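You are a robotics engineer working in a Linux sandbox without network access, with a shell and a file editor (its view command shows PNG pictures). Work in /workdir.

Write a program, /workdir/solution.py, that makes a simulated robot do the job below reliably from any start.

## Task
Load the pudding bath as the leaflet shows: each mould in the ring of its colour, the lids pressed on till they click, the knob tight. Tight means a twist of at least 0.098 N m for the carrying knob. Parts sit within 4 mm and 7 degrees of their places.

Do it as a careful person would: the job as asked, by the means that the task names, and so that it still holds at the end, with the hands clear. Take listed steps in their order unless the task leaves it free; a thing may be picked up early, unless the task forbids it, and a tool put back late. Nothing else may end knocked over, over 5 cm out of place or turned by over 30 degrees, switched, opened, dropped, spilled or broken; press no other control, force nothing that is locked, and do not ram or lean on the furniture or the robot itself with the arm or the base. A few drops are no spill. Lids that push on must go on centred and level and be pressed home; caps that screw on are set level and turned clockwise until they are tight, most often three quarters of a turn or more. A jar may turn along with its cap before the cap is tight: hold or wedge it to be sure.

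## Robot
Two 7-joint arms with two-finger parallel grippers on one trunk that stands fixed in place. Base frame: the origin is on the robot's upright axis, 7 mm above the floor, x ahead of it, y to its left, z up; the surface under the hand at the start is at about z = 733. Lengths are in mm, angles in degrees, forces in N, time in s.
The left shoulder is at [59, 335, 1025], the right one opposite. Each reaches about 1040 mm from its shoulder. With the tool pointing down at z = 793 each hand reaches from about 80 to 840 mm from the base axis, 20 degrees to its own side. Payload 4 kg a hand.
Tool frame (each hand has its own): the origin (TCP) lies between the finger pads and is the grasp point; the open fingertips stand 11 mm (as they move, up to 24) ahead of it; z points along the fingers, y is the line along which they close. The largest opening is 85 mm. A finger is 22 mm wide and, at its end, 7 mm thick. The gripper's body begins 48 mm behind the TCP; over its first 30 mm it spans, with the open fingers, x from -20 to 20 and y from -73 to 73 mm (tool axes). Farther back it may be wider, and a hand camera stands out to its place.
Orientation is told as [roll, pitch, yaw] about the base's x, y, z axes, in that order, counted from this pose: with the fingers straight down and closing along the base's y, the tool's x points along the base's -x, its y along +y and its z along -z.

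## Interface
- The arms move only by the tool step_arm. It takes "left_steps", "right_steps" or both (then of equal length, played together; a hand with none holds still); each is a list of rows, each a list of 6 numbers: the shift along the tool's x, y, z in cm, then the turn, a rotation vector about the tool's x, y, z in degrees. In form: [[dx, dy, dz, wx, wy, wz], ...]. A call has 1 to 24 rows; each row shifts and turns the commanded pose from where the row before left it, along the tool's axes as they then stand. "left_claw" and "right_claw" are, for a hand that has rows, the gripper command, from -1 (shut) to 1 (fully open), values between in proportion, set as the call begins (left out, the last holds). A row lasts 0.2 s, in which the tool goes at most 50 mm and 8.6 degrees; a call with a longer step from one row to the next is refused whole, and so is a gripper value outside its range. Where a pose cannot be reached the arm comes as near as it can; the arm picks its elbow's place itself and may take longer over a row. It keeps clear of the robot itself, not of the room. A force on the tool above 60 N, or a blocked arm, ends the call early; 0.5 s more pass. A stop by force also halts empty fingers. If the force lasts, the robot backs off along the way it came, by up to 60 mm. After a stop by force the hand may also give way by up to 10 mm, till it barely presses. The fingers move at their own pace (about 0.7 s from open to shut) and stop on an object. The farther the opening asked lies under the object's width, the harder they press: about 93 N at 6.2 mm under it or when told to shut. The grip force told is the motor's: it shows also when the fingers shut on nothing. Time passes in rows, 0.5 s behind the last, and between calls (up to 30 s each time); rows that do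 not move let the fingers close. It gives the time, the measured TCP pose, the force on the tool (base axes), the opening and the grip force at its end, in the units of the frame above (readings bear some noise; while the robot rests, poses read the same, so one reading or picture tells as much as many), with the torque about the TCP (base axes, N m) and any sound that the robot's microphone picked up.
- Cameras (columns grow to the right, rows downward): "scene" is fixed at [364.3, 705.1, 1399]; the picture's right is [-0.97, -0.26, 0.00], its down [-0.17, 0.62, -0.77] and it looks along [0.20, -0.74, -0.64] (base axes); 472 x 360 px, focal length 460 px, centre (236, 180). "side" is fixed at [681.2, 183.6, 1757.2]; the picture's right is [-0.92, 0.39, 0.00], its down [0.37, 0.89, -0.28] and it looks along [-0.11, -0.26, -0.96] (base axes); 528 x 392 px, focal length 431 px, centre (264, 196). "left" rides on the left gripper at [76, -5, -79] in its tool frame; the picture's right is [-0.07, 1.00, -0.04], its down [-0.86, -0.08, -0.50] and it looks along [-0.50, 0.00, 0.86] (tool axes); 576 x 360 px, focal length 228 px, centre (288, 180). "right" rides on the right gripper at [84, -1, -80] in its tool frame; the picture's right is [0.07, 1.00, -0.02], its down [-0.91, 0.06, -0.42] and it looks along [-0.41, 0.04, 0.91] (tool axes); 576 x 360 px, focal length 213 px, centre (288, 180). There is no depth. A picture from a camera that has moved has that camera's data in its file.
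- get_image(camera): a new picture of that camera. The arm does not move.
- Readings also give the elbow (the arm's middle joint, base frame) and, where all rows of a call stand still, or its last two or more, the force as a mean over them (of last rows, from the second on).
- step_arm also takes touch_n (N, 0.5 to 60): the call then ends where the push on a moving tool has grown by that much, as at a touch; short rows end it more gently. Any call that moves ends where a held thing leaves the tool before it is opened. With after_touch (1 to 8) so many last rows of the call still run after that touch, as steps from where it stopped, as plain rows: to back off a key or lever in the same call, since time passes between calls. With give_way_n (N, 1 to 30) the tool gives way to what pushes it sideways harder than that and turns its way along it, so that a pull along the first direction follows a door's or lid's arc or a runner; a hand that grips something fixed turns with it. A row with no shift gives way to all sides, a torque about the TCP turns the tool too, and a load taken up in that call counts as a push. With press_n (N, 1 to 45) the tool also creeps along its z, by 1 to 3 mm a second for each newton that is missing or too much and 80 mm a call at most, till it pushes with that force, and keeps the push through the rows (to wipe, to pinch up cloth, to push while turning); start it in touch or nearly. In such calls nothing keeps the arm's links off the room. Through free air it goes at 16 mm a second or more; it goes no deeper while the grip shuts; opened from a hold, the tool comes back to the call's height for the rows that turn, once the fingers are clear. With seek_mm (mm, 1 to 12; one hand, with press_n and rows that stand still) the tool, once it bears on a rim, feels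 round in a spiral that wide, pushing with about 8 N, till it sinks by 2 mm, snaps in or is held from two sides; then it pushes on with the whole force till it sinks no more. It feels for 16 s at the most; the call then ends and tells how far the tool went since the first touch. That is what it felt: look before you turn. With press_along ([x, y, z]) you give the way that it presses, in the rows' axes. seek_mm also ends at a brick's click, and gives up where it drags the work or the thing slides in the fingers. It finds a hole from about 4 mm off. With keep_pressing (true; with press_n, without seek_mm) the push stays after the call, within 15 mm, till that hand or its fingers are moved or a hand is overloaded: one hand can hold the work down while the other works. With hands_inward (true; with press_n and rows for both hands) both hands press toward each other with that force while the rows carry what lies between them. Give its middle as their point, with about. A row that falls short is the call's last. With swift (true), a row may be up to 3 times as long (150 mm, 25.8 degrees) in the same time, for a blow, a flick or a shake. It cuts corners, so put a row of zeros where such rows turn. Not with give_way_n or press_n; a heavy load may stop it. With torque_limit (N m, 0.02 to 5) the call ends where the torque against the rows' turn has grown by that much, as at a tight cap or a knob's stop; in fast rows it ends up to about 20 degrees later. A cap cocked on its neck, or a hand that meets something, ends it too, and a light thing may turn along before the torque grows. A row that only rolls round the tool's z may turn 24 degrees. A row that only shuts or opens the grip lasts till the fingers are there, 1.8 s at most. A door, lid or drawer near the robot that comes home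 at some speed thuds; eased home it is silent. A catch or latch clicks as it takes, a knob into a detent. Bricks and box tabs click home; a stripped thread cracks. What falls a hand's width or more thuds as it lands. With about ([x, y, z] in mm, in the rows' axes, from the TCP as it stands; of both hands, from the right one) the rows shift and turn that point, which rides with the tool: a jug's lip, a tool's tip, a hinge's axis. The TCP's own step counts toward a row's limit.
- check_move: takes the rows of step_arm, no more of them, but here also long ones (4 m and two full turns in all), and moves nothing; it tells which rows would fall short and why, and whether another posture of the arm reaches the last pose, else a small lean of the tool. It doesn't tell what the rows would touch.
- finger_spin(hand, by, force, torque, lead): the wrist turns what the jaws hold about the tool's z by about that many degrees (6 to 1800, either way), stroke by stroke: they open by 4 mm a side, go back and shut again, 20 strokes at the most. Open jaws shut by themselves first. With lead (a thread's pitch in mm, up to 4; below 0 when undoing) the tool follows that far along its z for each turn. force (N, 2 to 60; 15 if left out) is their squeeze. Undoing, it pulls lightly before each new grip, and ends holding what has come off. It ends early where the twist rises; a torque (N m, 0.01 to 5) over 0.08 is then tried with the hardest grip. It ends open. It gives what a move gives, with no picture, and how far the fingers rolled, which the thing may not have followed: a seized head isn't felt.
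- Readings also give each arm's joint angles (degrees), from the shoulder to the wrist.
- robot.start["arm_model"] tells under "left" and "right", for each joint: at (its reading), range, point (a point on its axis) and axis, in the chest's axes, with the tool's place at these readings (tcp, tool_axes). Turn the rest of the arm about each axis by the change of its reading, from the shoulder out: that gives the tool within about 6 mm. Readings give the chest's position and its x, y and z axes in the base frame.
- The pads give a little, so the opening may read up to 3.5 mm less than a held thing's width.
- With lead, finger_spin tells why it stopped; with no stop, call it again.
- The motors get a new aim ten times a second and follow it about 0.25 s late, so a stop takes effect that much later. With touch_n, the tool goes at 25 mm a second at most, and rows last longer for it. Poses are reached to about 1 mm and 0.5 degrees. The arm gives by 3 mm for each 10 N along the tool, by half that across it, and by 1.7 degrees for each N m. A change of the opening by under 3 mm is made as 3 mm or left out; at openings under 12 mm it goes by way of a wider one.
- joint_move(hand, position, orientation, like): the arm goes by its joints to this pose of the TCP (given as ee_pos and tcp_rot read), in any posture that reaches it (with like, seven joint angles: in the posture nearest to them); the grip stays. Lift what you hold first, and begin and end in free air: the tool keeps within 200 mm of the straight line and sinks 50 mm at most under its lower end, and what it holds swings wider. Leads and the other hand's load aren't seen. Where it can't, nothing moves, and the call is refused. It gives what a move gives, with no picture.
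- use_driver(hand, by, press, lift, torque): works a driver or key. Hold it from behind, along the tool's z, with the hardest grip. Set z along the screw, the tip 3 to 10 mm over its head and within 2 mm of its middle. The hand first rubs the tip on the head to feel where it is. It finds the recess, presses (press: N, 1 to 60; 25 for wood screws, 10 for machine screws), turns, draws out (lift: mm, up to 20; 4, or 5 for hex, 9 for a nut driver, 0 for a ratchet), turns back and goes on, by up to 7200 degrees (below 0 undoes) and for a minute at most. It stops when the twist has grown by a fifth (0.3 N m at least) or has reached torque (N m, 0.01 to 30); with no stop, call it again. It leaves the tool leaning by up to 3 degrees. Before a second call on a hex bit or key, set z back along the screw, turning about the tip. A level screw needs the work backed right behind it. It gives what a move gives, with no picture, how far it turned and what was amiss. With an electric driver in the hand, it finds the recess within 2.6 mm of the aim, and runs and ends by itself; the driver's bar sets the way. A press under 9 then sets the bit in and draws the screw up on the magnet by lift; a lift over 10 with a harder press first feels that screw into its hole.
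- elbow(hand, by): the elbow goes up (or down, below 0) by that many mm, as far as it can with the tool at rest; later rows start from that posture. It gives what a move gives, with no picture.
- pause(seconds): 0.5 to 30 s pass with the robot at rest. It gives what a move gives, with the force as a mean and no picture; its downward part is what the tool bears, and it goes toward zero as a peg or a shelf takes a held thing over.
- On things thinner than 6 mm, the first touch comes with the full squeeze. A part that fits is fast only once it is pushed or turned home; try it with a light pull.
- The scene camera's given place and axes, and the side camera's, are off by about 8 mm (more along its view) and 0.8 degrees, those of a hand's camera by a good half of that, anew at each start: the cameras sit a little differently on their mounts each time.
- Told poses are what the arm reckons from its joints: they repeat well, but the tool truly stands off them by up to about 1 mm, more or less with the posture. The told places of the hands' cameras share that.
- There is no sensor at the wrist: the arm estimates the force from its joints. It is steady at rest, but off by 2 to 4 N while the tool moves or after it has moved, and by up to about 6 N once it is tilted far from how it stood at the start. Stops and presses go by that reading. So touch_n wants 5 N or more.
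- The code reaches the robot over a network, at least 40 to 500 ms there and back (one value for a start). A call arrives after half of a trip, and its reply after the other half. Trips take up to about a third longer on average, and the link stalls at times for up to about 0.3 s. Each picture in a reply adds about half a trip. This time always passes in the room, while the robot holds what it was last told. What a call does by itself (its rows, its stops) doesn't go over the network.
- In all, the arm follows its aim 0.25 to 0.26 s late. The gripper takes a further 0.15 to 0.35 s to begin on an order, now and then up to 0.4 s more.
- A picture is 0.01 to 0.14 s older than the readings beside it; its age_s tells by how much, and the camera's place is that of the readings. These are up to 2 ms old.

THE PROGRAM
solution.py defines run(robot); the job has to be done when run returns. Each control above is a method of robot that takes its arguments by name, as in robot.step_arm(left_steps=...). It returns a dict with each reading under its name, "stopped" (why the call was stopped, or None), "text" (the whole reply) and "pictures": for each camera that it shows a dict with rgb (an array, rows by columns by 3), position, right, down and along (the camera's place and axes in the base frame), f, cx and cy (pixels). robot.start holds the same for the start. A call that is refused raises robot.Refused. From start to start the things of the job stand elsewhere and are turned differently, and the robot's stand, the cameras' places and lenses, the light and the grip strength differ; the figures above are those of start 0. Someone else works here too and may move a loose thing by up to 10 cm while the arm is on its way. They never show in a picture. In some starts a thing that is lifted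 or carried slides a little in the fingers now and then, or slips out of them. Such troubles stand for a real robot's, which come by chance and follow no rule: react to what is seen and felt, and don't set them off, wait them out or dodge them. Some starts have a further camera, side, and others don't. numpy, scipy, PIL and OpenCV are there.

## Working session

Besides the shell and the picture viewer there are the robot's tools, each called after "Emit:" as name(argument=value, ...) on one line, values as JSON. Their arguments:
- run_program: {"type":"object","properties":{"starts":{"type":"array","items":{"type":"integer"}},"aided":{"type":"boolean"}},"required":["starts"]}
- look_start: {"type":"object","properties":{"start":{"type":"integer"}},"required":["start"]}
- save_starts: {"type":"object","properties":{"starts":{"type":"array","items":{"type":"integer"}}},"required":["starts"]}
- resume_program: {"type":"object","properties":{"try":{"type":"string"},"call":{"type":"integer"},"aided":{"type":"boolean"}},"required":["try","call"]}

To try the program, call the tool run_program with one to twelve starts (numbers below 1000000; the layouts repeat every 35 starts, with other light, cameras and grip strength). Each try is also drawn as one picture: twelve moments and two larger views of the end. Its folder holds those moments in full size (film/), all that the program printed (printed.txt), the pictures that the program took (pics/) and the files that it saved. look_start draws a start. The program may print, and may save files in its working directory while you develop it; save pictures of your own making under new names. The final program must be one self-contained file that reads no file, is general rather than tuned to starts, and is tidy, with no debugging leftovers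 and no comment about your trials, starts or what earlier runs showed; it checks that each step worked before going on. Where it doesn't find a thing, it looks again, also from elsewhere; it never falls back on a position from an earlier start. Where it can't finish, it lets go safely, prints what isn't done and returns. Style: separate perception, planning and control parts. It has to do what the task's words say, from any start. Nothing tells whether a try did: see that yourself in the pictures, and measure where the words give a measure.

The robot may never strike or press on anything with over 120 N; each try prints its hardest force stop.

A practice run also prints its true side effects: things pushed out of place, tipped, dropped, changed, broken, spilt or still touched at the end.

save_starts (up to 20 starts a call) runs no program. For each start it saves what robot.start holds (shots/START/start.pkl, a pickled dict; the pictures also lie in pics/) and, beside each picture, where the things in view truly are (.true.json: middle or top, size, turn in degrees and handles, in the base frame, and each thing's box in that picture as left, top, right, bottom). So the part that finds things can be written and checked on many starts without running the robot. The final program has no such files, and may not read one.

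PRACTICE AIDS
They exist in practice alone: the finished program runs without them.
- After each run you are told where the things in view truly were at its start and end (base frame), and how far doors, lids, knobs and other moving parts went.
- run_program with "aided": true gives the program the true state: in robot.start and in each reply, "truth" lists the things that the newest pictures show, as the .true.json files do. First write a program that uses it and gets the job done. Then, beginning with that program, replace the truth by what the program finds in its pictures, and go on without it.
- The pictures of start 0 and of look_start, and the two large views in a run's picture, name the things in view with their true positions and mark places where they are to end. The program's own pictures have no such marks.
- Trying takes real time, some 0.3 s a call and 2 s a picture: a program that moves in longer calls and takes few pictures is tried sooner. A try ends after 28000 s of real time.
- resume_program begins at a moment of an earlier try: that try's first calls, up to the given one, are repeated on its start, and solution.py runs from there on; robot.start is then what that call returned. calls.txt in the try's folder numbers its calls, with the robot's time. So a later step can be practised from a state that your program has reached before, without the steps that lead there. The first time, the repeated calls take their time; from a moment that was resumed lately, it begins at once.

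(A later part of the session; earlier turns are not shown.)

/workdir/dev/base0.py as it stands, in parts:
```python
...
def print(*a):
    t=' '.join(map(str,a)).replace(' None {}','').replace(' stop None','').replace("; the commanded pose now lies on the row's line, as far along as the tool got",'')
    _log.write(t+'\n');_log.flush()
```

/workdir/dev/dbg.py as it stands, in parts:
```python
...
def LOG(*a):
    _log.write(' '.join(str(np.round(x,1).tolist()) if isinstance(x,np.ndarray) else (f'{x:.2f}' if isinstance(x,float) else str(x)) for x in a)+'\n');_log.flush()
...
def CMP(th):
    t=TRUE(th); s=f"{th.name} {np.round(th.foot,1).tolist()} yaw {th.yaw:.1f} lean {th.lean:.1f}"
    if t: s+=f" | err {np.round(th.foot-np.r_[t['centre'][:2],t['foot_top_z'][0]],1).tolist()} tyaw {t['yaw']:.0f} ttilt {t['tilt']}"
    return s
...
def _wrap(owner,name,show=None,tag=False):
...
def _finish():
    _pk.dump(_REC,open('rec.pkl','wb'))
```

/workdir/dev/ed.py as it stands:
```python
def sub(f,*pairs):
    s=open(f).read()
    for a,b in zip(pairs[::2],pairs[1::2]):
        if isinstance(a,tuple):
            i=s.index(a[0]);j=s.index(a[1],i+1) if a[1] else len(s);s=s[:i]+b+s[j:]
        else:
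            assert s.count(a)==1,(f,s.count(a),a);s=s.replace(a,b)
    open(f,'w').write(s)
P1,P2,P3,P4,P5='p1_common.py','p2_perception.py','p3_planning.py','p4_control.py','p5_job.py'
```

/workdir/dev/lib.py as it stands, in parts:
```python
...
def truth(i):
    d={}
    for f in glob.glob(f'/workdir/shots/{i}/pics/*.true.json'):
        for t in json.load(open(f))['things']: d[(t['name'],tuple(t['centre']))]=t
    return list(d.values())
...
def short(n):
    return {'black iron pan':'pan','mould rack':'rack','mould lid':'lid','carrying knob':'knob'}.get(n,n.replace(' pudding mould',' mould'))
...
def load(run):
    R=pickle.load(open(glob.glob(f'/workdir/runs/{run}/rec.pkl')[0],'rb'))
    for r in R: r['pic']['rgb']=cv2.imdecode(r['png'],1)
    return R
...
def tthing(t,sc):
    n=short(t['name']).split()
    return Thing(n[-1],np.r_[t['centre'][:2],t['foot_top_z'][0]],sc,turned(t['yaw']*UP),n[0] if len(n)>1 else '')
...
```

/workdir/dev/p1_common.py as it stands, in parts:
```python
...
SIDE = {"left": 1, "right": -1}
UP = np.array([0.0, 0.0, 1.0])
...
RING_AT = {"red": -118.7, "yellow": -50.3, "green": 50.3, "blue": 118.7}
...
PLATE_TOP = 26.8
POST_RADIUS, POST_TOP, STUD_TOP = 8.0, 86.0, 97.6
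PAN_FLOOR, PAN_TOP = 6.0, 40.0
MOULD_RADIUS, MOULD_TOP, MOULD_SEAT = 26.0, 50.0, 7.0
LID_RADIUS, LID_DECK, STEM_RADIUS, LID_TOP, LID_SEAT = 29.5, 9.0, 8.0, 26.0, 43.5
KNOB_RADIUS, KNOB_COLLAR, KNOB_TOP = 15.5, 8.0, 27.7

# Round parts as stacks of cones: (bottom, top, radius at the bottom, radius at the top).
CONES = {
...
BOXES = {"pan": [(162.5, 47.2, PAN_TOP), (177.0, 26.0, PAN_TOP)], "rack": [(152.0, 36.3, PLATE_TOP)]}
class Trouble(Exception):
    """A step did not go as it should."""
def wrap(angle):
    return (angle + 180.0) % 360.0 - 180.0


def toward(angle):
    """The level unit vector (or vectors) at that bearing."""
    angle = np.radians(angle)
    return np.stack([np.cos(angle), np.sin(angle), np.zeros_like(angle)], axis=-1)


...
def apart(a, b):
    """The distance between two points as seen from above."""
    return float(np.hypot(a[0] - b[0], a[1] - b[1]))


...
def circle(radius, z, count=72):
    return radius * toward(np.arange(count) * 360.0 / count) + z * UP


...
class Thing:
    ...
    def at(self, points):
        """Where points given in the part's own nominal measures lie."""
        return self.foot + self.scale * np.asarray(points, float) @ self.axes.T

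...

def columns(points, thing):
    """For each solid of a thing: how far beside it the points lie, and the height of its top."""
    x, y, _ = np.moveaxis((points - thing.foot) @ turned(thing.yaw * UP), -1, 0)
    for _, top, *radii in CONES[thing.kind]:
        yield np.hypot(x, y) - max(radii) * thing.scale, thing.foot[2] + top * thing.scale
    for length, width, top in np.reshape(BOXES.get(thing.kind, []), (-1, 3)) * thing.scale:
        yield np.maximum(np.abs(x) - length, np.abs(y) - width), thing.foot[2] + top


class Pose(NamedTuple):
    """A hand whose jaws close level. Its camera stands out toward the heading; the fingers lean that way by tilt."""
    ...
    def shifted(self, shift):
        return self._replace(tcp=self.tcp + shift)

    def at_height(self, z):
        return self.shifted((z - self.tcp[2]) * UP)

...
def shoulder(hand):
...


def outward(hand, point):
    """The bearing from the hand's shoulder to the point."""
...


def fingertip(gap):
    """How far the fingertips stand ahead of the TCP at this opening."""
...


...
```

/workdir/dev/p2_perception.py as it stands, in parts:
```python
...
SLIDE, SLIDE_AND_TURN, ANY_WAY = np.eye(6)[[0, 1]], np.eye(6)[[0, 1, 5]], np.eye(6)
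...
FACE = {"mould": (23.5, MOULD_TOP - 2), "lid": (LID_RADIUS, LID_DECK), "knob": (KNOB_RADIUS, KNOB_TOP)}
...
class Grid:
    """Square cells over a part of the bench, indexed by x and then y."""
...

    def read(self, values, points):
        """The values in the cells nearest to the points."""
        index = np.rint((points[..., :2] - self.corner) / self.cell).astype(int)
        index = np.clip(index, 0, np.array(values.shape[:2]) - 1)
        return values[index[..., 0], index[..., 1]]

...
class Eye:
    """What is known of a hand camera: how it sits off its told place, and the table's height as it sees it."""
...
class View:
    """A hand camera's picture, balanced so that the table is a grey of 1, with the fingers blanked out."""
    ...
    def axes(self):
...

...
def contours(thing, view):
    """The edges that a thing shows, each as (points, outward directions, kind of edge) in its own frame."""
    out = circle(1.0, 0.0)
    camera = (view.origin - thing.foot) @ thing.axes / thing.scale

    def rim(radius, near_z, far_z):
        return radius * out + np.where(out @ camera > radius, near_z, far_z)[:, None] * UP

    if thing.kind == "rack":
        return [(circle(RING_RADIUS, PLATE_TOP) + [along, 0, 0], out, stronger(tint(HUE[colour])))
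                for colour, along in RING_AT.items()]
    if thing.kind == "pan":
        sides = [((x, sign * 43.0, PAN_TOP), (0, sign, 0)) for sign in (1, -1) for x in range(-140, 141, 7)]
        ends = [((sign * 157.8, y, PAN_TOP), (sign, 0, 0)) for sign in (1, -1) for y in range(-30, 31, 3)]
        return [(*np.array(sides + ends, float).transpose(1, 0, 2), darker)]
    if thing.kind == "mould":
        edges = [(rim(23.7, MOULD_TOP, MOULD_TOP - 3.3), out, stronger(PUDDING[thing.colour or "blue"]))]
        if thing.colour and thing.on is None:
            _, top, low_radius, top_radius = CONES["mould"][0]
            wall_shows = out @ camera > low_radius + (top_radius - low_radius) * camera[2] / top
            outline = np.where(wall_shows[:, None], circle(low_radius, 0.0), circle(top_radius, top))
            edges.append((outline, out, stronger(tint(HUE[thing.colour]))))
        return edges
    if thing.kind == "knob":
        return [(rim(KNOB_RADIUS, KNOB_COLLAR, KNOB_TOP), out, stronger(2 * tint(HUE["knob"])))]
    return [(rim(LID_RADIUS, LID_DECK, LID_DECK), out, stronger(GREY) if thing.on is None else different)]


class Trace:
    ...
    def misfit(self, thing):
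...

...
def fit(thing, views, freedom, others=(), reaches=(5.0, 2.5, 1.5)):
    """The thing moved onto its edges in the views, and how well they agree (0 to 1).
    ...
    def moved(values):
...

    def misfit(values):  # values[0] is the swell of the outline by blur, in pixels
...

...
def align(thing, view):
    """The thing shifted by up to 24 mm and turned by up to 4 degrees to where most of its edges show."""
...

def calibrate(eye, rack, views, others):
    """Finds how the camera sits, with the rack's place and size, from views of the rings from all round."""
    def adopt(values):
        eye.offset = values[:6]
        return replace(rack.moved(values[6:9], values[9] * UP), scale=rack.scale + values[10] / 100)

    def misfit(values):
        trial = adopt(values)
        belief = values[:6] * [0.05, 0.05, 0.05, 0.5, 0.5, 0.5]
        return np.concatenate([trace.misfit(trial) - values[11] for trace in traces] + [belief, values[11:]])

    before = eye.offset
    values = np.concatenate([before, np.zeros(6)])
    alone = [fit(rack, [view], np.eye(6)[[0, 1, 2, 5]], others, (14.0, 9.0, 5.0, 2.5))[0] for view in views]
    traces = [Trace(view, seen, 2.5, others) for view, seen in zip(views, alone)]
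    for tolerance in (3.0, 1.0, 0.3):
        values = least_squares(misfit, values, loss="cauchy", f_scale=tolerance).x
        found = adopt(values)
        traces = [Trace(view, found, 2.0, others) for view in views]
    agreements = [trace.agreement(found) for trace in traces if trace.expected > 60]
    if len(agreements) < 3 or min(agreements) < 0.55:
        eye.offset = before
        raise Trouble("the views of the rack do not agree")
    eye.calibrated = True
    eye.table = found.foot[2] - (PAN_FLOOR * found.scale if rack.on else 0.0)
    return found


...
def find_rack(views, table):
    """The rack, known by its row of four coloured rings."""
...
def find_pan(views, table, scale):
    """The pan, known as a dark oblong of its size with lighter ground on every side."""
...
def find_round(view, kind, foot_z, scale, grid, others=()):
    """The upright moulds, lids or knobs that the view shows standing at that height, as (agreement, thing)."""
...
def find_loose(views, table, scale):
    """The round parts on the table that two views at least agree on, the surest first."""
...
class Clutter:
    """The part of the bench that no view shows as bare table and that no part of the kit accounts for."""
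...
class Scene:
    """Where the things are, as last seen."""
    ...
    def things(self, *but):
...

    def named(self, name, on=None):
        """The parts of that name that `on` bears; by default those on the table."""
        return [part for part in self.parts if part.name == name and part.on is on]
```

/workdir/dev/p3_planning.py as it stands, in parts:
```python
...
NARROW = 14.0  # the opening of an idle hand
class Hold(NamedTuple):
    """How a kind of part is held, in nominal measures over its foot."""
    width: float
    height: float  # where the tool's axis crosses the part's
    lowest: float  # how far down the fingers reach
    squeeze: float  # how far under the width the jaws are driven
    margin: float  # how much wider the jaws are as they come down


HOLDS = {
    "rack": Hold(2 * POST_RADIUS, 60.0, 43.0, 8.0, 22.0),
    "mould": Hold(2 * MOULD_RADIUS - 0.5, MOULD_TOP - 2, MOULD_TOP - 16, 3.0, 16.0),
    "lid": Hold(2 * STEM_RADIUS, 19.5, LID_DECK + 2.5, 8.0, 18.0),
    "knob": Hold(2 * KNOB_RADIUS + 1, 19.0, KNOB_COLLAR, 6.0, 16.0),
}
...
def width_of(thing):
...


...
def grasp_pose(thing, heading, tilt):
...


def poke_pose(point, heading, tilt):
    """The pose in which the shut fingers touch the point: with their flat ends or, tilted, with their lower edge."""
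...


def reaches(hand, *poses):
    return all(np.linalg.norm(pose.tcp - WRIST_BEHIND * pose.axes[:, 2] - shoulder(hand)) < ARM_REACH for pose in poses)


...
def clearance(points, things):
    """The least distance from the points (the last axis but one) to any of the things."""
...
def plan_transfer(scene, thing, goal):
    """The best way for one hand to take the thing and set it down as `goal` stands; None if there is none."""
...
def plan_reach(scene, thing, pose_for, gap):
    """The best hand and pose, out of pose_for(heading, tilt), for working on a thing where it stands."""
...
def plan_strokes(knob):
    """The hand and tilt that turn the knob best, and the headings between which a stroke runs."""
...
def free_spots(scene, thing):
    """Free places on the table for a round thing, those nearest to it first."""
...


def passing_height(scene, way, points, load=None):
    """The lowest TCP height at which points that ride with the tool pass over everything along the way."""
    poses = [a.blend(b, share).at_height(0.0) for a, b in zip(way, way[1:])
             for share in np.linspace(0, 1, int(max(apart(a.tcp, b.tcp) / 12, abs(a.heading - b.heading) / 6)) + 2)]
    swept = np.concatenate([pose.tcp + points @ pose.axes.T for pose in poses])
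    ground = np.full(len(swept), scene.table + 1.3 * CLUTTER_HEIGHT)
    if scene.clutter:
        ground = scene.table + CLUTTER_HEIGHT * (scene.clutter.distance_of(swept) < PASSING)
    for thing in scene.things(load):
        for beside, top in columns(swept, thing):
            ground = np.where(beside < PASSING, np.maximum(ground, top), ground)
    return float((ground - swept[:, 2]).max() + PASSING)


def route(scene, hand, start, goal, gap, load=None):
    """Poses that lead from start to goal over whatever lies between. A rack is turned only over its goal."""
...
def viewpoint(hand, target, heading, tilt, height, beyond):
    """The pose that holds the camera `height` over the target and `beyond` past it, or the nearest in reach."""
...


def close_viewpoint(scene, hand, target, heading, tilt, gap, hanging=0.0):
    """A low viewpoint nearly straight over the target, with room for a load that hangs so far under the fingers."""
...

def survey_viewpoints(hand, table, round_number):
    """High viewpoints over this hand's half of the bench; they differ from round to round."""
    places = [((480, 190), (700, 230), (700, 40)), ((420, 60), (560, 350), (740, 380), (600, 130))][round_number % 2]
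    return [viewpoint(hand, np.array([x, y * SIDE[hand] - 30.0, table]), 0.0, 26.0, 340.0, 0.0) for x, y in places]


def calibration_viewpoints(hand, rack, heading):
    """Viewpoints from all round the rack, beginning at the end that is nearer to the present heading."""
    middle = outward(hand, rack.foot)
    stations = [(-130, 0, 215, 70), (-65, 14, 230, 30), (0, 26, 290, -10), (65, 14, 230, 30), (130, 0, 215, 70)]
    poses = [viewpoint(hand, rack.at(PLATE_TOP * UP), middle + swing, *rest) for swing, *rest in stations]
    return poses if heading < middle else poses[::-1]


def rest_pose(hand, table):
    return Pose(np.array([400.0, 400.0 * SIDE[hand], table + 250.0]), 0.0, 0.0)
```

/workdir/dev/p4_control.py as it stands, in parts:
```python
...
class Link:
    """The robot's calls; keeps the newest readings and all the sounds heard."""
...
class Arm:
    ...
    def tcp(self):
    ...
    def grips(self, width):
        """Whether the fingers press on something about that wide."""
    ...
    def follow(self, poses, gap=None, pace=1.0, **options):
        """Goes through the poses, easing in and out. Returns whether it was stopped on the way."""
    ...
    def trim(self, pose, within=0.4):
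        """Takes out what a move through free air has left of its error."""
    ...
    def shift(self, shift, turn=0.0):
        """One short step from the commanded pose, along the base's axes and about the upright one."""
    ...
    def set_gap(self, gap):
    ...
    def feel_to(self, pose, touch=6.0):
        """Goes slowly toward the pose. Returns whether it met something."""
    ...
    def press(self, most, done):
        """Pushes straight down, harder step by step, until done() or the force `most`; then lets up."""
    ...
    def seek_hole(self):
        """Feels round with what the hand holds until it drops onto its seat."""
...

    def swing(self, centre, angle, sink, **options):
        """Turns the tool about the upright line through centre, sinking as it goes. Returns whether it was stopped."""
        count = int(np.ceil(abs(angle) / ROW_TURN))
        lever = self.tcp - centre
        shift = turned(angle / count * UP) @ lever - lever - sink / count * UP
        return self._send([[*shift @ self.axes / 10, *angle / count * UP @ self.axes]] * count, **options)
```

View /workdir/start0/pics/000_side.png

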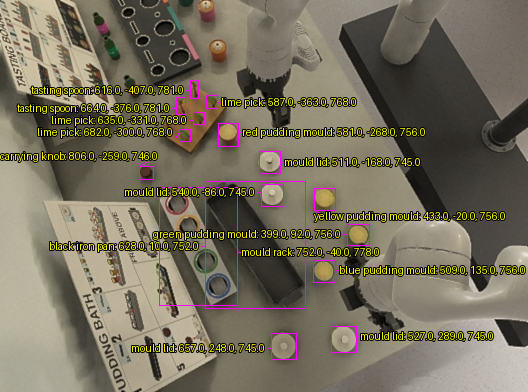

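```bash
cd /workdir/dev; cat > e1.py <<'EOF'
from ed import *
sub(P1,
'KNOB_RADIUS, KNOB_COLLAR, KNOB_TOP = 15.5, 8.0, 27.7\n',
'KNOB_RADIUS, KNOB_COLLAR, KNOB_TOP = 15.5, 8.0, 27.7\nTHREAD_LENGTH, THREAD_PITCH = 8.0, 1.25\n',
'def columns(points, thing):',
'''def seated(part, base):
    """The part as it is to be set on its base."""
    height = {"rack": PAN_FLOOR, "mould": MOULD_SEAT, "lid": LID_SEAT, "knob": POST_TOP + THREAD_LENGTH}[part.kind]
    return replace(part, foot=base.at([RING_AT.get(part.colour, 0.0), 0.0, height]), axes=base.axes, on=base)


def columns(points, thing):''')
sub(P2,
'''    def read(self, values, points):''',
'''    @classmethod
    def about(cls, point, reach):
        return cls((point[:2] - reach, point[:2] + reach))

    def read(self, values, points):''',
'''    if thing.kind == "pan":
        sides''',
'''    if thing.kind == "lidded rack":
        return [(circle(LID_RADIUS, MOULD_SEAT + LID_SEAT + LID_DECK) + [along, 0, 0], out, different)
                for along in RING_AT.values()]
    if thing.kind == "pan":
        sides''',
'''def calibrate(eye, rack, views, others):
    """Finds how the camera sits, with the rack's place and size, from views of the rings from all round."""''',
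'''def calibrate(eye, rack, views, others, sized):
    """Finds how the camera sits from views of the rings from all round. Returns the rack's place and, unless sized, size."""''',
'''belief = values[:6] * [0.05, 0.05, 0.05, 0.5, 0.5, 0.5]
        return np.concatenate([trace.misfit(trial) - values[11] for trace in traces] + [belief, values[11:]])''',
'''belief = values * [0.05, 0.05, 0.05, 0.5, 0.5, 0.5, 0, 0, 0, 0, 0, 1]
        return np.concatenate([trace.misfit(trial) - values[11] for trace in traces] + [belief])''',
'scale=rack.scale + values[10] / 100)','scale=rack.scale + (0.0 if sized else values[10] / 100))',
('    def named(self, name, on=None):',None),
'''    def loose(self, name=None):
        """The parts that stand on the table; with a name, only those."""
        return [part for part in self.parts if part.on is None and name in (None, part.name)]

    def borne(self, base, name):
        """The part of that name that sits on the base, or None."""
        return next((part for part in self.parts if base and part.on is base and part.name == name), None)

    def move(self, thing, to):
        """Notes that the thing, with all that it bears, stands as `to` does."""
        turn = to.axes @ thing.axes.T
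        for part in self.things():
            if part.on is thing:
                self.move(part, replace(part, foot=to.foot + turn @ (part.foot - thing.foot), axes=turn @ part.axes))
        thing.foot, thing.axes, thing.on = to.foot, to.axes, to.on

    def level(self, table):
        """Takes on the table's height as another camera sees it."""
        for thing in self.things():
            thing.foot = thing.foot + (table - self.table) * UP
        self.table = table

    def refresh(self, view, about):
        """Brings the loose parts about a point up to date. Returns how far each of those seen has moved."""
        grid, shifts = Grid.about(about, 150.0), {}
        seen = [thing for kind in FACE for _, thing in find_round(view, kind, self.table, self.scale, grid)]
        pairs = [(apart(part.foot, thing.foot), part, thing) for thing in seen for part in self.loose(thing.name)]
        for distance, part, thing in sorted(pairs, key=lambda pair: pair[0]):
            if distance < 130 and part not in shifts and thing in seen:
                seen.remove(thing)
                shifts[part], part.foot = distance, thing.foot
        return shifts


''')
sub(P3,
'def reaches(hand, *poses):',
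'''def setting_pose(pose, load, goal, heading):
    """The pose that brings the load, as it lies in the hand at `pose`, upright to its goal."""
    upright = load.axes[:, 2] @ pose.axes
    if load.kind == "rack":
        heading += wrap(pose.heading + goal.yaw - load.yaw - heading)
    setting = Pose(goal.foot, heading, float(np.degrees(np.arctan2(upright[0], -upright[2]))))
    return setting.shifted(setting.axes @ ((pose.tcp - load.foot) @ pose.axes))


def reaches(hand, *poses):''',
('def survey_viewpoints','def rest_pose'),
'''def survey_viewpoints(hand, table, round_number):
    """High viewpoints over this hand's half of the bench; they differ from round to round."""
    places = [((450, 90), (480, 300), (710, 270), (720, 60)), ((400, 200), (580, 380), (740, 350), (600, 100))][round_number % 2]
    return [viewpoint(hand, np.array([x, y * SIDE[hand] - 30.0, table]), 0.0, 26.0, 340.0, 0.0) for x, y in places]


def calibration_viewpoints(hand, rack, heading):
    """Viewpoints from all round the rack, beginning at the end that is nearer to the present heading."""
    middle = outward(hand, rack.foot)
    stations = [(0, -130, 0, 215, 70), (0, -65, 14, 230, 30), (-150, 0, 28, 300, -40), (0, 0, 28, 200, 0),
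                (150, 0, 28, 300, -40), (0, 65, 14, 230, 30), (0, 130, 0, 215, 70)]
    poses = [viewpoint(hand, rack.at(PLATE_TOP * UP) + aside * toward(middle + 90), middle + swing, *rest)
             for aside, swing, *rest in stations]
    return poses if heading < middle else poses[::-1]


def overview(hand, thing):
    """The viewpoint that shows the whole of the pan or the rack from above."""
    return viewpoint(hand, thing.at(PAN_TOP * UP), thing.yaw % 180 - 90, 26.0, 240.0, 0.0)


''',
'    margin: float  # how much wider the jaws are as they come down\n',
'    margin: float  # how much wider the jaws are as they come down\n    entry: float  # how deep it goes into or over its base\n',
'43.0, 8.0, 22.0)','43.0, 8.0, 22.0, PAN_TOP - PAN_FLOOR)',
'MOULD_TOP - 16, 3.0, 16.0)','MOULD_TOP - 16, 3.0, 16.0, PLATE_TOP - MOULD_SEAT)',
'LID_DECK + 2.5, 8.0, 18.0)','LID_DECK + 2.5, 8.0, 18.0, MOULD_TOP - LID_SEAT)',
'KNOB_COLLAR, 6.0, 16.0)','KNOB_COLLAR, 6.0, 16.0, STUD_TOP - POST_TOP - THREAD_LENGTH)')
sub(P4,('    def swing(self',None),
'''
class Hand(Arm):
    """An arm with its camera and its load, moving about the scene."""

    def __init__(self, link, hand, scene):
        super().__init__(link, hand)
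        self.scene, self.eye, self.other = scene, Eye(), None
        self.load = self._lie = None

    def _send(self, rows, gap=None, **options):
        stopped = super()._send(rows, gap, **options)
        if self.load:
            load, (foot, axes) = self.load, self._lie
            load.foot, load.axes = self.tcp + self.axes @ foot, self.axes @ axes
            if not self.grips(width_of(load)):
                self.load = None
                raise Trouble(f"the {load.name} slipped out of the fingers")
        return stopped

    def _note_lie(self, seen):
        self._lie = (seen.foot - self.tcp) @ self.axes, self.axes.T @ seen.axes
        self.scene.move(self.load, replace(seen, on=self))

    def _travel(self, pose, gap):
        way = route(self.scene, self.hand, self.pose, pose, self.gap if gap is None else gap, self.load)
        if self.follow(way, gap, pace=0.6 if self.load else 1.0):
            raise Trouble(f"the {self.hand} hand was stopped on its way")

    def park(self):
        rest = rest_pose(self.hand, self.scene.table)
        if apart(self.tcp, rest.tcp) > 20:
            self._travel(rest, NARROW)

    def go(self, pose, gap=None):
        self.other.park()
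        self._travel(pose, gap)

    def look(self, pose=None):
        """A view from that pose, or from where the hand is."""
        if pose:
            self.go(pose, None if self.load else NARROW)
        picture = self.picture()
        return View(self.eye, picture, self.tcp, self.axes, self.gap)

    def look_down_on(self, point, heading, tilt):
        hanging = HOLDS[self.load.kind].lowest * self.load.scale if self.load else 0.0
        return self.look(close_viewpoint(self.scene, self.hand, point, heading, tilt, self.gap, hanging))

    def hover(self, part, heading, tilt):
        """Opens the fingers over the part, clear of anything that may have been put next to it."""
        pose, gap = grasp_pose(part, heading, tilt), width_of(part) + HOLDS[part.kind].margin
        tops = [top for _, top in columns(part.foot, part)] + [self.scene.table + MOULD_TOP * part.scale]
        self.go(pose.at_height(max(tops) + 14 + fingertip(gap)), gap)

    def close_on(self, part, heading, tilt):
        """Comes down round the part from over it and shuts the fingers on it."""
        pose = grasp_pose(part, heading, tilt)
        self.trim(pose.at_height(self.tcp[2]), 1.0)
        if self.feel_to(pose):
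            self.shift(2.5 * UP)
            if self.tcp[2] > pose.tcp[2] + 5:
                raise Trouble(f"the fingers met something over the {part.name}")
        self.trim(pose.at_height(self.tcp[2]), 0.6)
        self.set_gap(width_of(part) - HOLDS[part.kind].squeeze)
        if not self.grips(width_of(part)):
            self.set_gap(width_of(part) + 10)
            raise Trouble(f"the fingers did not get hold of the {part.name}")

    def take(self, part, heading, tilt):
        self.close_on(part, heading, tilt)
        self.load = part
        self._note_lie(part.moved(self.axes[:, 1] * ((self.tcp - part.foot) @ self.axes[:, 1])))

    def watch_load(self, view):
        """Measures how the load lies in the fingers. Returns how far it has slid."""
        seen = self.load
        slid = np.linalg.norm(seen.foot - self.load.foot)
        self._note_lie(seen)
        return slid

    def set_down(self, goal, heading):
        """Lowers the load to its goal until it bears. Returns how far over the goal it stopped."""
        over = (HOLDS[goal.kind].entry * goal.scale if goal.on else 0.0) + 6.0
        self.go(setting_pose(self.pose, self.load, goal, heading).shifted((over + 8) * UP))
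        self.watch_load(self.look())
        pose = setting_pose(self.pose, self.load, goal, heading)
        self.trim(pose.shifted(over * UP))
        if not self.feel_to(pose.shifted(-8.0 * UP)):
            raise Trouble(f"the {goal.name} found nothing to rest on")
        return self.load.foot[2] - goal.foot[2]

    def let_go(self, part):
        """Opens the fingers and lifts them clear of the part."""
        self.load = None
        self.set_gap(width_of(part) + 10)
        top = max(top for _, top in columns(part.foot, part))
        self.follow([self.pose.at_height(top + 14 + fingertip(0.0))], pace=0.4)

    def swing(self, knob, heading, sink=0.0, **options):
        """Goes round the knob's axis to that heading, sinking by so much. Returns whether it was stopped."""
        start = self.pose
        shares = np.linspace(0, 1, int(abs(heading - start.heading) / 15) + 2)[1:]
        return self.follow([grasp_pose(knob, start.heading + share * (heading - start.heading), start.tilt)
                            .shifted(-share * sink * UP) for share in shares], **options)


''')
EOF
python e1.py
cat > p5_job.py <<'EOF'
# ======================================================================================
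# Job
# ======================================================================================

TRIES = 4
TIGHT = 0.3  # N m; well over what is asked, since the arm only estimates it
HARDEST_PRESS = 48.0


class Job:
    """The leaflet's steps. Each one raises Trouble unless it has seen or felt that it worked."""

    def __init__(self, robot):
        self.link, self.scene = Link(robot), Scene()
        self.hands = {name: Hand(self.link, name, self.scene) for name in SIDE}
        self.hands["left"].other, self.hands["right"].other = self.hands["right"], self.hands["left"]
        self.surveys = 0

    # ---- Looking

    def ready(self, name):
        """That hand, with its camera calibrated and the scene's heights as it sees them."""
        hand, scene = self.hands[name], self.scene
        if not hand.eye.calibrated:
            views = [hand.look(pose) for pose in calibration_viewpoints(name, scene.rack, hand.pose.heading)]
            rack = calibrate(hand.eye, scene.rack, views, scene.things(), sized=hand.other.eye.calibrated)
            scene.level(hand.eye.table)
            scene.move(scene.rack, rack)
            scene.rack.scale = rack.scale
        scene.level(hand.eye.table)
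        return hand

    def nearer_hand(self, thing):
        return self.ready(min(SIDE, key=lambda name: apart(shoulder(name), thing.foot)))

    def survey(self):
        """Looks over the whole bench with both hands and finds what stands on it."""
        scene = self.scene
        views = [hand.look(pose) for name, hand in self.hands.items()
                 for pose in survey_viewpoints(name, scene.table, self.surveys)]
        self.surveys += 1
        if not (scene.rack and scene.rack.on):
            rack = find_rack(views, scene.table)
            if rack is None:
                raise Trouble("the rack is not to be seen")
            scene.rack = replace(rack, scale=scene.scale) if scene.pan else rack
            hand = self.nearer_hand(rack)
            pan = find_pan(views, scene.table, scene.scale)
            if pan is None:
                raise Trouble("the pan is not to be seen")
            scene.pan = pan
            self.measure(scene.pan, hand.look(overview(hand.hand, pan)))
        scene.parts = [part for part in scene.parts if isinstance(part.on, Thing)]
        for part in find_loose(views, scene.table, scene.scale):
            wanted = sum(other.name == part.name for other in scene.parts) < (len(RING_AT) if part.kind == "lid" else 1)
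            if wanted and clearance(part.foot[None], scene.things()) > 5:
                scene.parts.append(part)
        scene.clutter = Clutter(views, scene.table, scene.things())

    def measure(self, thing, view):
        """Finds in the view just where the thing stands."""
        others = self.scene.things(None if thing.kind == "rack" else thing)
        seen, agreement = fit(align(thing, view), [view], SLIDE_AND_TURN if thing.kind in BOXES else SLIDE, others, (3.0, 2.0))
        if agreement < 0.55:
            raise Trouble(f"the {thing.name} is not where it should be")
        self.scene.move(thing, seen)

    def pick_loose(self, name, base):
        parts = self.scene.loose(name)
        if not parts:
            raise Trouble(f"no {name} is to be seen")
        return min(parts, key=lambda part: apart(part.foot, base.foot))

    # ---- Handling

    def approach(self, part, goals):
        """Brings the best hand over the part, following the part if it has been moved. Returns the plan and its goal."""
        scene = self.scene
        for _ in range(TRIES):
            plan, goal = next(((plan, goal) for goal in goals() for plan in [plan_transfer(scene, part, goal)] if plan), (None, None))
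            if plan is None:
                raise Trouble(f"no hand can move the {part.name}")
            hand = self.ready(plan.hand)
            hand.hover(part, plan.pick_heading, plan.tilt)
            view, expected = hand.look(), part.foot
            if part is scene.rack:
                self.measure(part, view)
                return plan, goal
            shifts = scene.refresh(view, expected)
            if part not in shifts:
                if part not in scene.refresh(hand.look(viewpoint(plan.hand, expected, plan.pick_heading, 20.0, 280.0, 0.0)), expected):
                    break
            elif shifts[part] < 8 and max(shifts.values()) < 20:
                return plan, goal
        raise Trouble(f"the {part.name} is not where it was")

    def fetch(self, part, base):
        """Takes the part with a hand that can set it on the base, passing it by way of the table if need be."""
        for _ in range(2):
            plan, goal = self.approach(part, lambda: [seated(part, base)] + relay_spots(self.scene, part, base))
            hand = self.hands[plan.hand]
            hand.take(part, plan.pick_heading, plan.tilt)
            if goal.on:
                return hand, plan
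            self.put_on_table(hand, goal, plan.place_heading)
        raise Trouble(f"no hand can bring the {part.name} to its place")

    def put_on_table(self, hand, spot, heading):
        part = hand.load
        hand.set_down(spot, heading)
        self.scene.move(part, spot)
        hand.let_go(part)

    def seat(self, hand, base, heading, look, slack):
        """Sets the hand's load on the base, measuring the base anew each time that the load catches."""
        part = hand.load
        for _ in range(3):
            look()
            goal = seated(part, base)
            if hand.set_down(goal, heading) < slack:
                return goal
        raise Trouble(f"the {part.name} does not go onto the {base.name}")

    # ---- Steps

    def seat_rack(self):
        scene, rack, pan = self.scene, self.scene.rack, self.scene.pan
        if rack.on is None:
            plan, goal = self.approach(rack, lambda: [seated(rack, pan).moved(0.0, turn * UP) for turn in (0, 180)])
            pan.axes = goal.axes
            hand = self.hands[plan.hand]
            hand.take(rack, plan.pick_heading, plan.tilt)
            scene.move(rack, self.seat(hand, pan, plan.place_heading, lambda: None, 3.0))
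            hand.let_go(rack)
        hand = self.nearer_hand(rack)
        view = hand.look(overview(hand.hand, pan))
        self.measure(pan, view)
        self.measure(rack, view)

    def seat_mould(self, colour):
        scene, rack = self.scene, self.scene.rack
        mould = self.pick_loose(f"{colour} mould", rack)
        hand, plan = self.fetch(mould, rack)

        def look():
            return hand.look_down_on(seated(mould, rack).at(20 * UP), plan.place_heading, plan.tilt)

        scene.move(mould, self.seat(hand, rack, plan.place_heading, lambda: self.measure(rack, look()), 3.0))
        hand.let_go(mould)
        self.measure(mould, hand.look())

    def close_mould(self, colour):
        scene = self.scene
        mould = scene.borne(scene.rack, f"{colour} mould")
        lid = self.pick_loose("lid", mould)
        hand, plan = self.fetch(lid, mould)
        clicks = self.link.clicks()

        def look():
            self.measure(mould, hand.look_down_on(mould.at(MOULD_TOP * UP), plan.place_heading, plan.tilt))

        scene.move(lid, self.seat(hand, mould, plan.place_heading, look, 4.0))
        hand.let_go(lid)
        self.measure(lid, hand.look())
        if self.link.clicks() == clicks:
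            name, pose = plan_reach(scene, lid, lambda heading, tilt: poke_pose(lid.at(LID_TOP * UP), heading, tilt), 0.0)
            hand = self.ready(name)
            hand.go(pose.shifted(10 * UP), 0.0)
            hand.trim(pose.shifted(8 * UP))
            hand.feel_to(pose.shifted(-8 * UP))
            hand.press(HARDEST_PRESS, lambda: self.link.clicks() > clicks)
            hand.follow([pose.shifted(20 * UP)], pace=0.4)
        if self.link.clicks() == clicks:
            raise Trouble(f"the lid of the {mould.name} did not click")

    def measure_bath(self, view):
        rack = self.scene.rack
        seen, agreement = fit(align(replace(rack, kind="lidded rack"), view), [view], SLIDE_AND_TURN, [rack], (3.0, 2.0))
        if agreement < 0.5:
            raise Trouble("the lids are not where they should be")
        self.scene.move(rack, seen)

    def set_knob(self):
        scene, rack = self.scene, self.scene.rack
        knob = self.pick_loose("knob", rack)
        hand, plan = self.fetch(knob, rack)

        def look():
            self.measure_bath(hand.look_down_on(rack.at(MOULD_TOP * UP), plan.place_heading, plan.tilt))

        goal = self.seat(hand, rack, plan.place_heading, look, 7.0)
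        if knob.foot[2] > goal.foot[2] + 1.5:
            hand.seek_hole()
        scene.move(knob, replace(goal, foot=knob.foot))
        hand.load = None
        hand.set_gap(width_of(knob) + 10)
        hand.let_go(knob)

    def tighten_knob(self):
        scene = self.scene
        knob = scene.borne(scene.rack, "knob")
        name, tilt, first, last = plan_strokes(knob)
        hand, width = self.ready(name), width_of(knob)
        hand.hover(knob, first, tilt)
        self.measure(knob, hand.look())
        hand.feel_to(grasp_pose(knob, first, tilt))
        for _ in range(int(10 * 360 / (first - last))):
            hand.trim(grasp_pose(knob, first, tilt))
            hand.set_gap(width - 3.0)
            stopped = hand.swing(knob, last, THREAD_PITCH * (first - last) / 360, torque_limit=0.35)
            knob.foot[2] = max(knob.foot[2] - THREAD_PITCH * (first - hand.pose.heading) / 360, scene.rack.at(POST_TOP * UP)[2])
            hand.set_gap(width + 10)
            if stopped:
                break
            hand.swing(knob, first)
        hand.swing(knob, (first + last) / 2)
        hand.set_gap(width - 6.0)
        rest = hand.twist
        for _ in range(20):
            hand.shift(np.zeros(3), -1.0)
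            if hand.twist - rest > TIGHT:
                break
        hand.let_go(knob)

    def check(self):
        hand = self.nearer_hand(self.scene.pan)
        view = hand.look(overview(hand.hand, self.scene.pan))
        self.measure(self.scene.pan, view)
        self.measure_bath(view)

    def run(self):
        self.survey()
        self.seat_rack()
        for colour in RING_AT:
            self.seat_mould(colour)
        for colour in RING_AT:
            self.close_mould(colour)
        self.set_knob()
        self.tighten_knob()
        self.check()
        for hand in self.hands.values():
            hand.park()


def run(robot):
    Job(robot).run()
EOF
python - <<'EOF'
from ed import *
sub(P3,'def passing_height(','''def relay_spots(scene, part, base):
    """Free places from which a hand could set the part on its base."""
    return [spot for spot in free_spots(scene, part)[::12] if max(apart(spot.foot, shoulder(hand)) for hand in SIDE) < 680]


def passing_height(''')
EOF
cat > x_job.py <<'EOF'
for _n in ['survey','seat_rack','seat_mould','close_mould','set_knob','tighten_knob','check','approach','seat']: _wrap(Job,_n,tag=True)
for _n in ['set_down']: _wrap(Hand,_n,lambda r,*a:f'{r:.1f}',tag=True)
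_wrap(Job,'measure',lambda r,s,t,v:CMP(t))
_wrap(Job,'measure_bath',lambda r,s,v:CMP(s.scene.rack))
_wrap(Job,'survey',lambda r,s:''.join('\n      '+CMP(t) for t in s.scene.things()))
_wrap(Job,'approach',lambda r,s,p,g:f'{r[0]} {CMP(p)}')
_wrap(Hand,'watch_load',lambda r,s,v:f'slid {r:.1f} '+CMP(s.load))
_wrap(None,'calibrate',lambda r,e,*a:f'{CMP(r)} s {r.scale:.4f} {e.offset.round(2)}')
_wrap(Scene,'refresh',lambda r,*a:{p.name:round(d,1) for p,d in r.items()})
_run=run
def run(robot):
    t0=_time.process_time()
    try:_run(robot)
    except Exception as e:
        LOG(_tb.format_exc());print('EXC',repr(e),_ST['n'])
    finally:
        _finish();print('calls',_ST['n'],'pics',len(_REC),'cpu',round(_time.process_time()-t0))
EOF
cat > build.sh <<'EOF'
cd /workdir/dev
if [ "$1" = final ]; then cat p[1-5]_*.py > ../solution.py; else cat p[1-5]_*.py dbg.py ${1:-x_job.py} > ../solution.py; fi
python -c "import ast;exec(open('/workdir/solution.py').read().replace(\"open('log.txt','w')\",'None'))" && wc -l ../solution.py
EOF
for f in p1_common.py p3_planning.py p4_control.py p2_perception.py; do tail -c 20 $f | od -c | tail -2; done; sh build.sh
```

```text
0000020   ]  \n  \n  \n
0000024
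0000020   )  \n  \n  \n
0000024
0000020   )  \n  \n  \n
0000024
0000020   s  \n  \n  \n
0000024
1447 ../solution.py
```

```bash
cd /workdir/dev; cat > t7.py <<'EOF'
from lib import *
class NoC:
    def distance_of(self,p): return np.full(p.shape[:-1],200.)
def mkscene(i):
    tr=truth(i);P=[t for t in tr if 'iron pan' in t['name']][0];s=P['size'][0]/354
    sc=Scene();sc.clutter=NoC();sc.pan=tthing(P,s);sc.table=sc.pan.foot[2]
    sc.rack=tthing([t for t in tr if 'mould rack' in t['name']][0],s)
    sc.parts=[tthing(t,s) for t in tr if short(t['name']).split()[-1] in FACE]
    return sc
if __name__=='__main__':
  for i in range(20):
    sc=mkscene(i);t0=time.time();out=[]
    def do(p,b,turn=0):
        g=seated(p,b).moved(0.,turn*UP);pl=plan_transfer(sc,p,g)
        out.append(f"{p.name[0]}:"+(f"{pl.hand[0]}{pl.tilt:.0f}/{pl.cost:.0f}"+(f"[{pl.pick_heading:.0f},{pl.place_heading:.0f}]" if p.kind=='rack' else '') if pl else 'NONE'))
        sc.move(p,g)
    do(sc.rack,sc.pan)
    for c in RING_AT:
        for m in sc.loose(c+' mould'): do(m,sc.rack)
    for c in RING_AT:
        m=sc.borne(sc.rack,c+' mould')
        if m and sc.loose('lid'):
            l=min(sc.loose('lid'),key=lambda p:apart(p.foot,m.foot));do(l,m)
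            h,p=plan_reach(sc,l,lambda h,t:poke_pose(l.at(LID_TOP*UP),h,t),0.);out[-1]+=f"p{p.tilt:.0f}"
    for k in sc.loose('knob'):
        do(k,sc.rack);h,t,a,b=plan_strokes(k);out.append(f'{h[0]} {t} {a-b:.0f}')
    print(i,f'{sc.pan.yaw:.0f}',' '.join(out),f'{time.time()-t0:.1f}s')
EOF
python t7.py
```

```text
0 -79 r:NONE r:r5/5 y:l0/4 g:l0/4 b:r0/5 l:l0/3p0 l:l0/3p0 l:r0/3p0 l:l10/5p0 k:r10/5 l 0.0 260 2.1s
1 -88 r:r5/4[9,18] r:r0/4 y:l10/7 g:r0/4 b:r0/4 l:l0/3p0 l:r0/3p0 l:r0/3p0 l:r15/6p0 k:r0/3 r 0.0 260 1.8s
2 -85 r:l5/4[-15,-16] r:l0/4 y:l0/4 g:l0/4 b:l0/4 l:l0/3p0 l:l0/3p0 l:r0/4p0 l:r0/3p0 k:r24/7 l 0.0 260 2.0s
3 -90 r:r28/8[30,19] r:l5/5 y:l0/4 g:r0/4 b:r5/5 l:l0/3p0 l:l5/4p0 l:r5/4p0 l:l20/7p0 k:r10/5 l 10.0 120 1.4s
4 -91 r:r15/6[21,20] r:l0/4 y:r0/4 g:r0/4 b:r0/4 l:l10/5p0 l:r5/4p0 l:r15/6p0 l:r0/3p0 k:r0/3 r 0.0 260 1.6s
5 -97 r:l20/7[-24,-22] r:l0/4 y:l0/5 g:r0/5 b:r0/4 l:l0/3p0 l:l0/3p0 l:r0/3p0 l:r0/3p0 k:l0/3 l 0.0 260 2.1s
6 -80 r:l15/6[-24,-19] r:l0/4 y:l0/5 g:r0/4 b:r0/4 l:l0/3p0 l:l0/3p0 l:r0/3p0 l:r0/3p0 k:l0/3 l 0.0 260 2.4s
7 -99 r:l24/7[-22,-31] r:r20/8 y:l0/4 g:l0/4 b:r0/4 l:l5/4p0 l:l0/3p0 l:r5/4p0 l:r0/3p0 k:l0/3 l 0.0 260 1.6s
8 -84 r:r15/6[26,25] r:l0/4 y:l0/4 g:r0/4 b:l10/6 l:l0/3p0 l:l0/3p0 l:r0/3p0 l:r0/3p0 k:l5/4 r 0.0 260 2.1s
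9 -83 r:r15/7[67,-108] r:l0/4 y:r0/3 g:r0/4 b:r0/4 l:l0/3p0 l:l0/3p0 l:r0/3p0 l:r0/3p0 k:r20/7 r 0.0 260 2.1s
10 -84 r:r15/6[20,31] r:r0/4 y:r0/4 g:l10/6 b:r0/5 l:l5/4p0 l:r0/3p0 l:r0/3p0 l:r0/3p0 k:r0/3 r 0.0 260 2.2s
11 -84 r:r20/7[25,29] r:l0/4 y:r0/4 g:r5/5 b:r0/4 l:l0/3p0 l:r0/3p0 l:r0/3p0 l:r5/4p0 k:r0/3 r 0.0 260 2.0s
12 -95 r:r20/7[19,20] r:l0/4 y:r5/6 g:r0/5 b:l15/7 l:l0/3p0 l:r5/4p0 l:r0/3p0 l:r0/3p0 k:l10/5 r 0.0 260 1.5s
13 -93 r:r5/6[-14,169] r:l0/3 y:l0/3 g:l0/4 b:r0/4 l:l0/3p0 l:r0/3p0 l:r0/3p0 l:r0/3p0 k:l0/3 l 0.0 260 2.1s
14 -85 r:l24/7[-21,-19] r:l0/5 y:l20/8 g:l10/6 b:r10/6 l:l0/3p0 l:l5/4p0 l:l10/5p10 l:r10/5p10 k:r20/7 l 10.0 140 1.4s
15 -97 r:r24/7[17,15] r:l5/5 y:r5/5 g:r0/4 b:r0/4 l:l10/5p10 l:r10/5p10 l:r10/5p0 l:r0/3p0 k:l15/6 r 0.0 260 1.3s
16 -83 r:l10/5[-30,-24] r:l0/4 y:l0/4 g:l0/4 b:l0/5 l:l0/3p0 l:l0/3p0 l:r0/4p0 l:r0/3p0 k:l0/3 l 0.0 260 2.1s
17 101 r:l15/6[-33,-25] r:r0/4 y:l0/4 g:r0/4 b:r10/7 l:r0/3p0 l:l0/3p0 l:l0/3p0 l:r15/6p0 k:r0/3 l 0.0 260 1.7s
18 -93 r:r10/5[24,24] r:r0/4 y:r0/4 g:r0/4 b:r0/4 l:l0/3p0 l:r0/3p0 l:r0/3p0 l:r15/6p0 k:r0/3 r 0.0 260 1.8s
19 -92 r:NONE r:l0/4 y:l0/4 g:l0/4 b:r0/4 l:l0/3p0 l:l5/4p0 l:r0/3p0 l:r10/5p0 k:r0/3 l 0.0 260 2.0s
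```

Emit:
run_program(starts=[0], aided=true)

```text
start 0: the program ran to its end; ended at 169 s after 102 calls; force stops 0; side effects: none; picture: runs/013_start0/film.png
truly, at the start (base frame, mm): black iron pan middle [628.0, 10.0, 752.0], turned -79.0 degrees; mould rack middle [752.0, -40.0, 778.0], turned 95.0 degrees; red pudding mould middle [581.0, -268.0, 756.0], turned -68.0 degrees; yellow pudding mould middle [433.0, -20.0, 756.0], turned -83.0 degrees; green pudding mould middle [399.0, 92.0, 756.0], turned 169.0 degrees; blue pudding mould middle [509.0, 135.0, 756.0], turned -50.0 degrees; mould lid middle [527.0, 289.0, 745.0], turned -3.0 degrees; mould lid middle [657.0, 248.0, 745.0], turned 160.0 degrees; mould lid middle [540.0, -86.0, 745.0], turned 82.0 degrees; mould lid middle [511.0, -168.0, 745.0], turned 150.0 degrees; carrying knob middle [806.0, -259.0, 746.0], turned -172.0 degrees; lime pick middle [635.0, -331.0, 768.0], turned -57.0 degrees; lime pick middle [587.0, -363.0, 768.0], turned -57.0 degrees; lime pick middle [682.0, -300.0, 768.0], turned -57.0 degrees; tasting spoon middle [616.0, -407.0, 781.0], turned -57.0 degrees; tasting spoon middle [664.0, -376.0, 781.0], turned -57.0 degrees
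truly, at the end (base frame, mm): black iron pan middle [628.0, 10.0, 752.0], turned -79.0 degrees; mould rack middle [628.0, 9.0, 784.0], turned 101.0 degrees; red pudding mould middle [649.0, -99.0, 768.0], turned -60.0 degrees; yellow pudding mould middle [637.0, -36.0, 768.0], turned -72.0 degrees; green pudding mould middle [399.0, 92.0, 756.0], turned 169.0 degrees; blue pudding mould middle [509.0, 135.0, 756.0], turned -50.0 degrees; mould lid middle [527.0, 289.0, 745.0], turned -3.0 degrees; mould lid middle [657.0, 248.0, 745.0], turned 160.0 degrees; mould lid middle [540.0, -86.0, 745.0], turned 82.0 degrees; mould lid middle [511.0, -168.0, 745.0], turned 150.0 degrees; carrying knob middle [806.0, -259.0, 746.0], turned -172.0 degrees; leaflet middle [907.0, 18.0, 859.0], turned -86.0 degrees; lime pick middle [682.0, -300.0, 768.0], turned -57.0 degrees; lime pick middle [587.0, -363.0, 768.0], turned -57.0 degrees; orange pudding pot middle [514.0, -510.0, 757.0], turned -81.0 degrees; tasting spoon middle [616.0, -407.0, 781.0], turned -57.0 degrees
EXC Trouble('the yellow mould is not where it should be') 102
calls 102 pics 36 cpu 11
```

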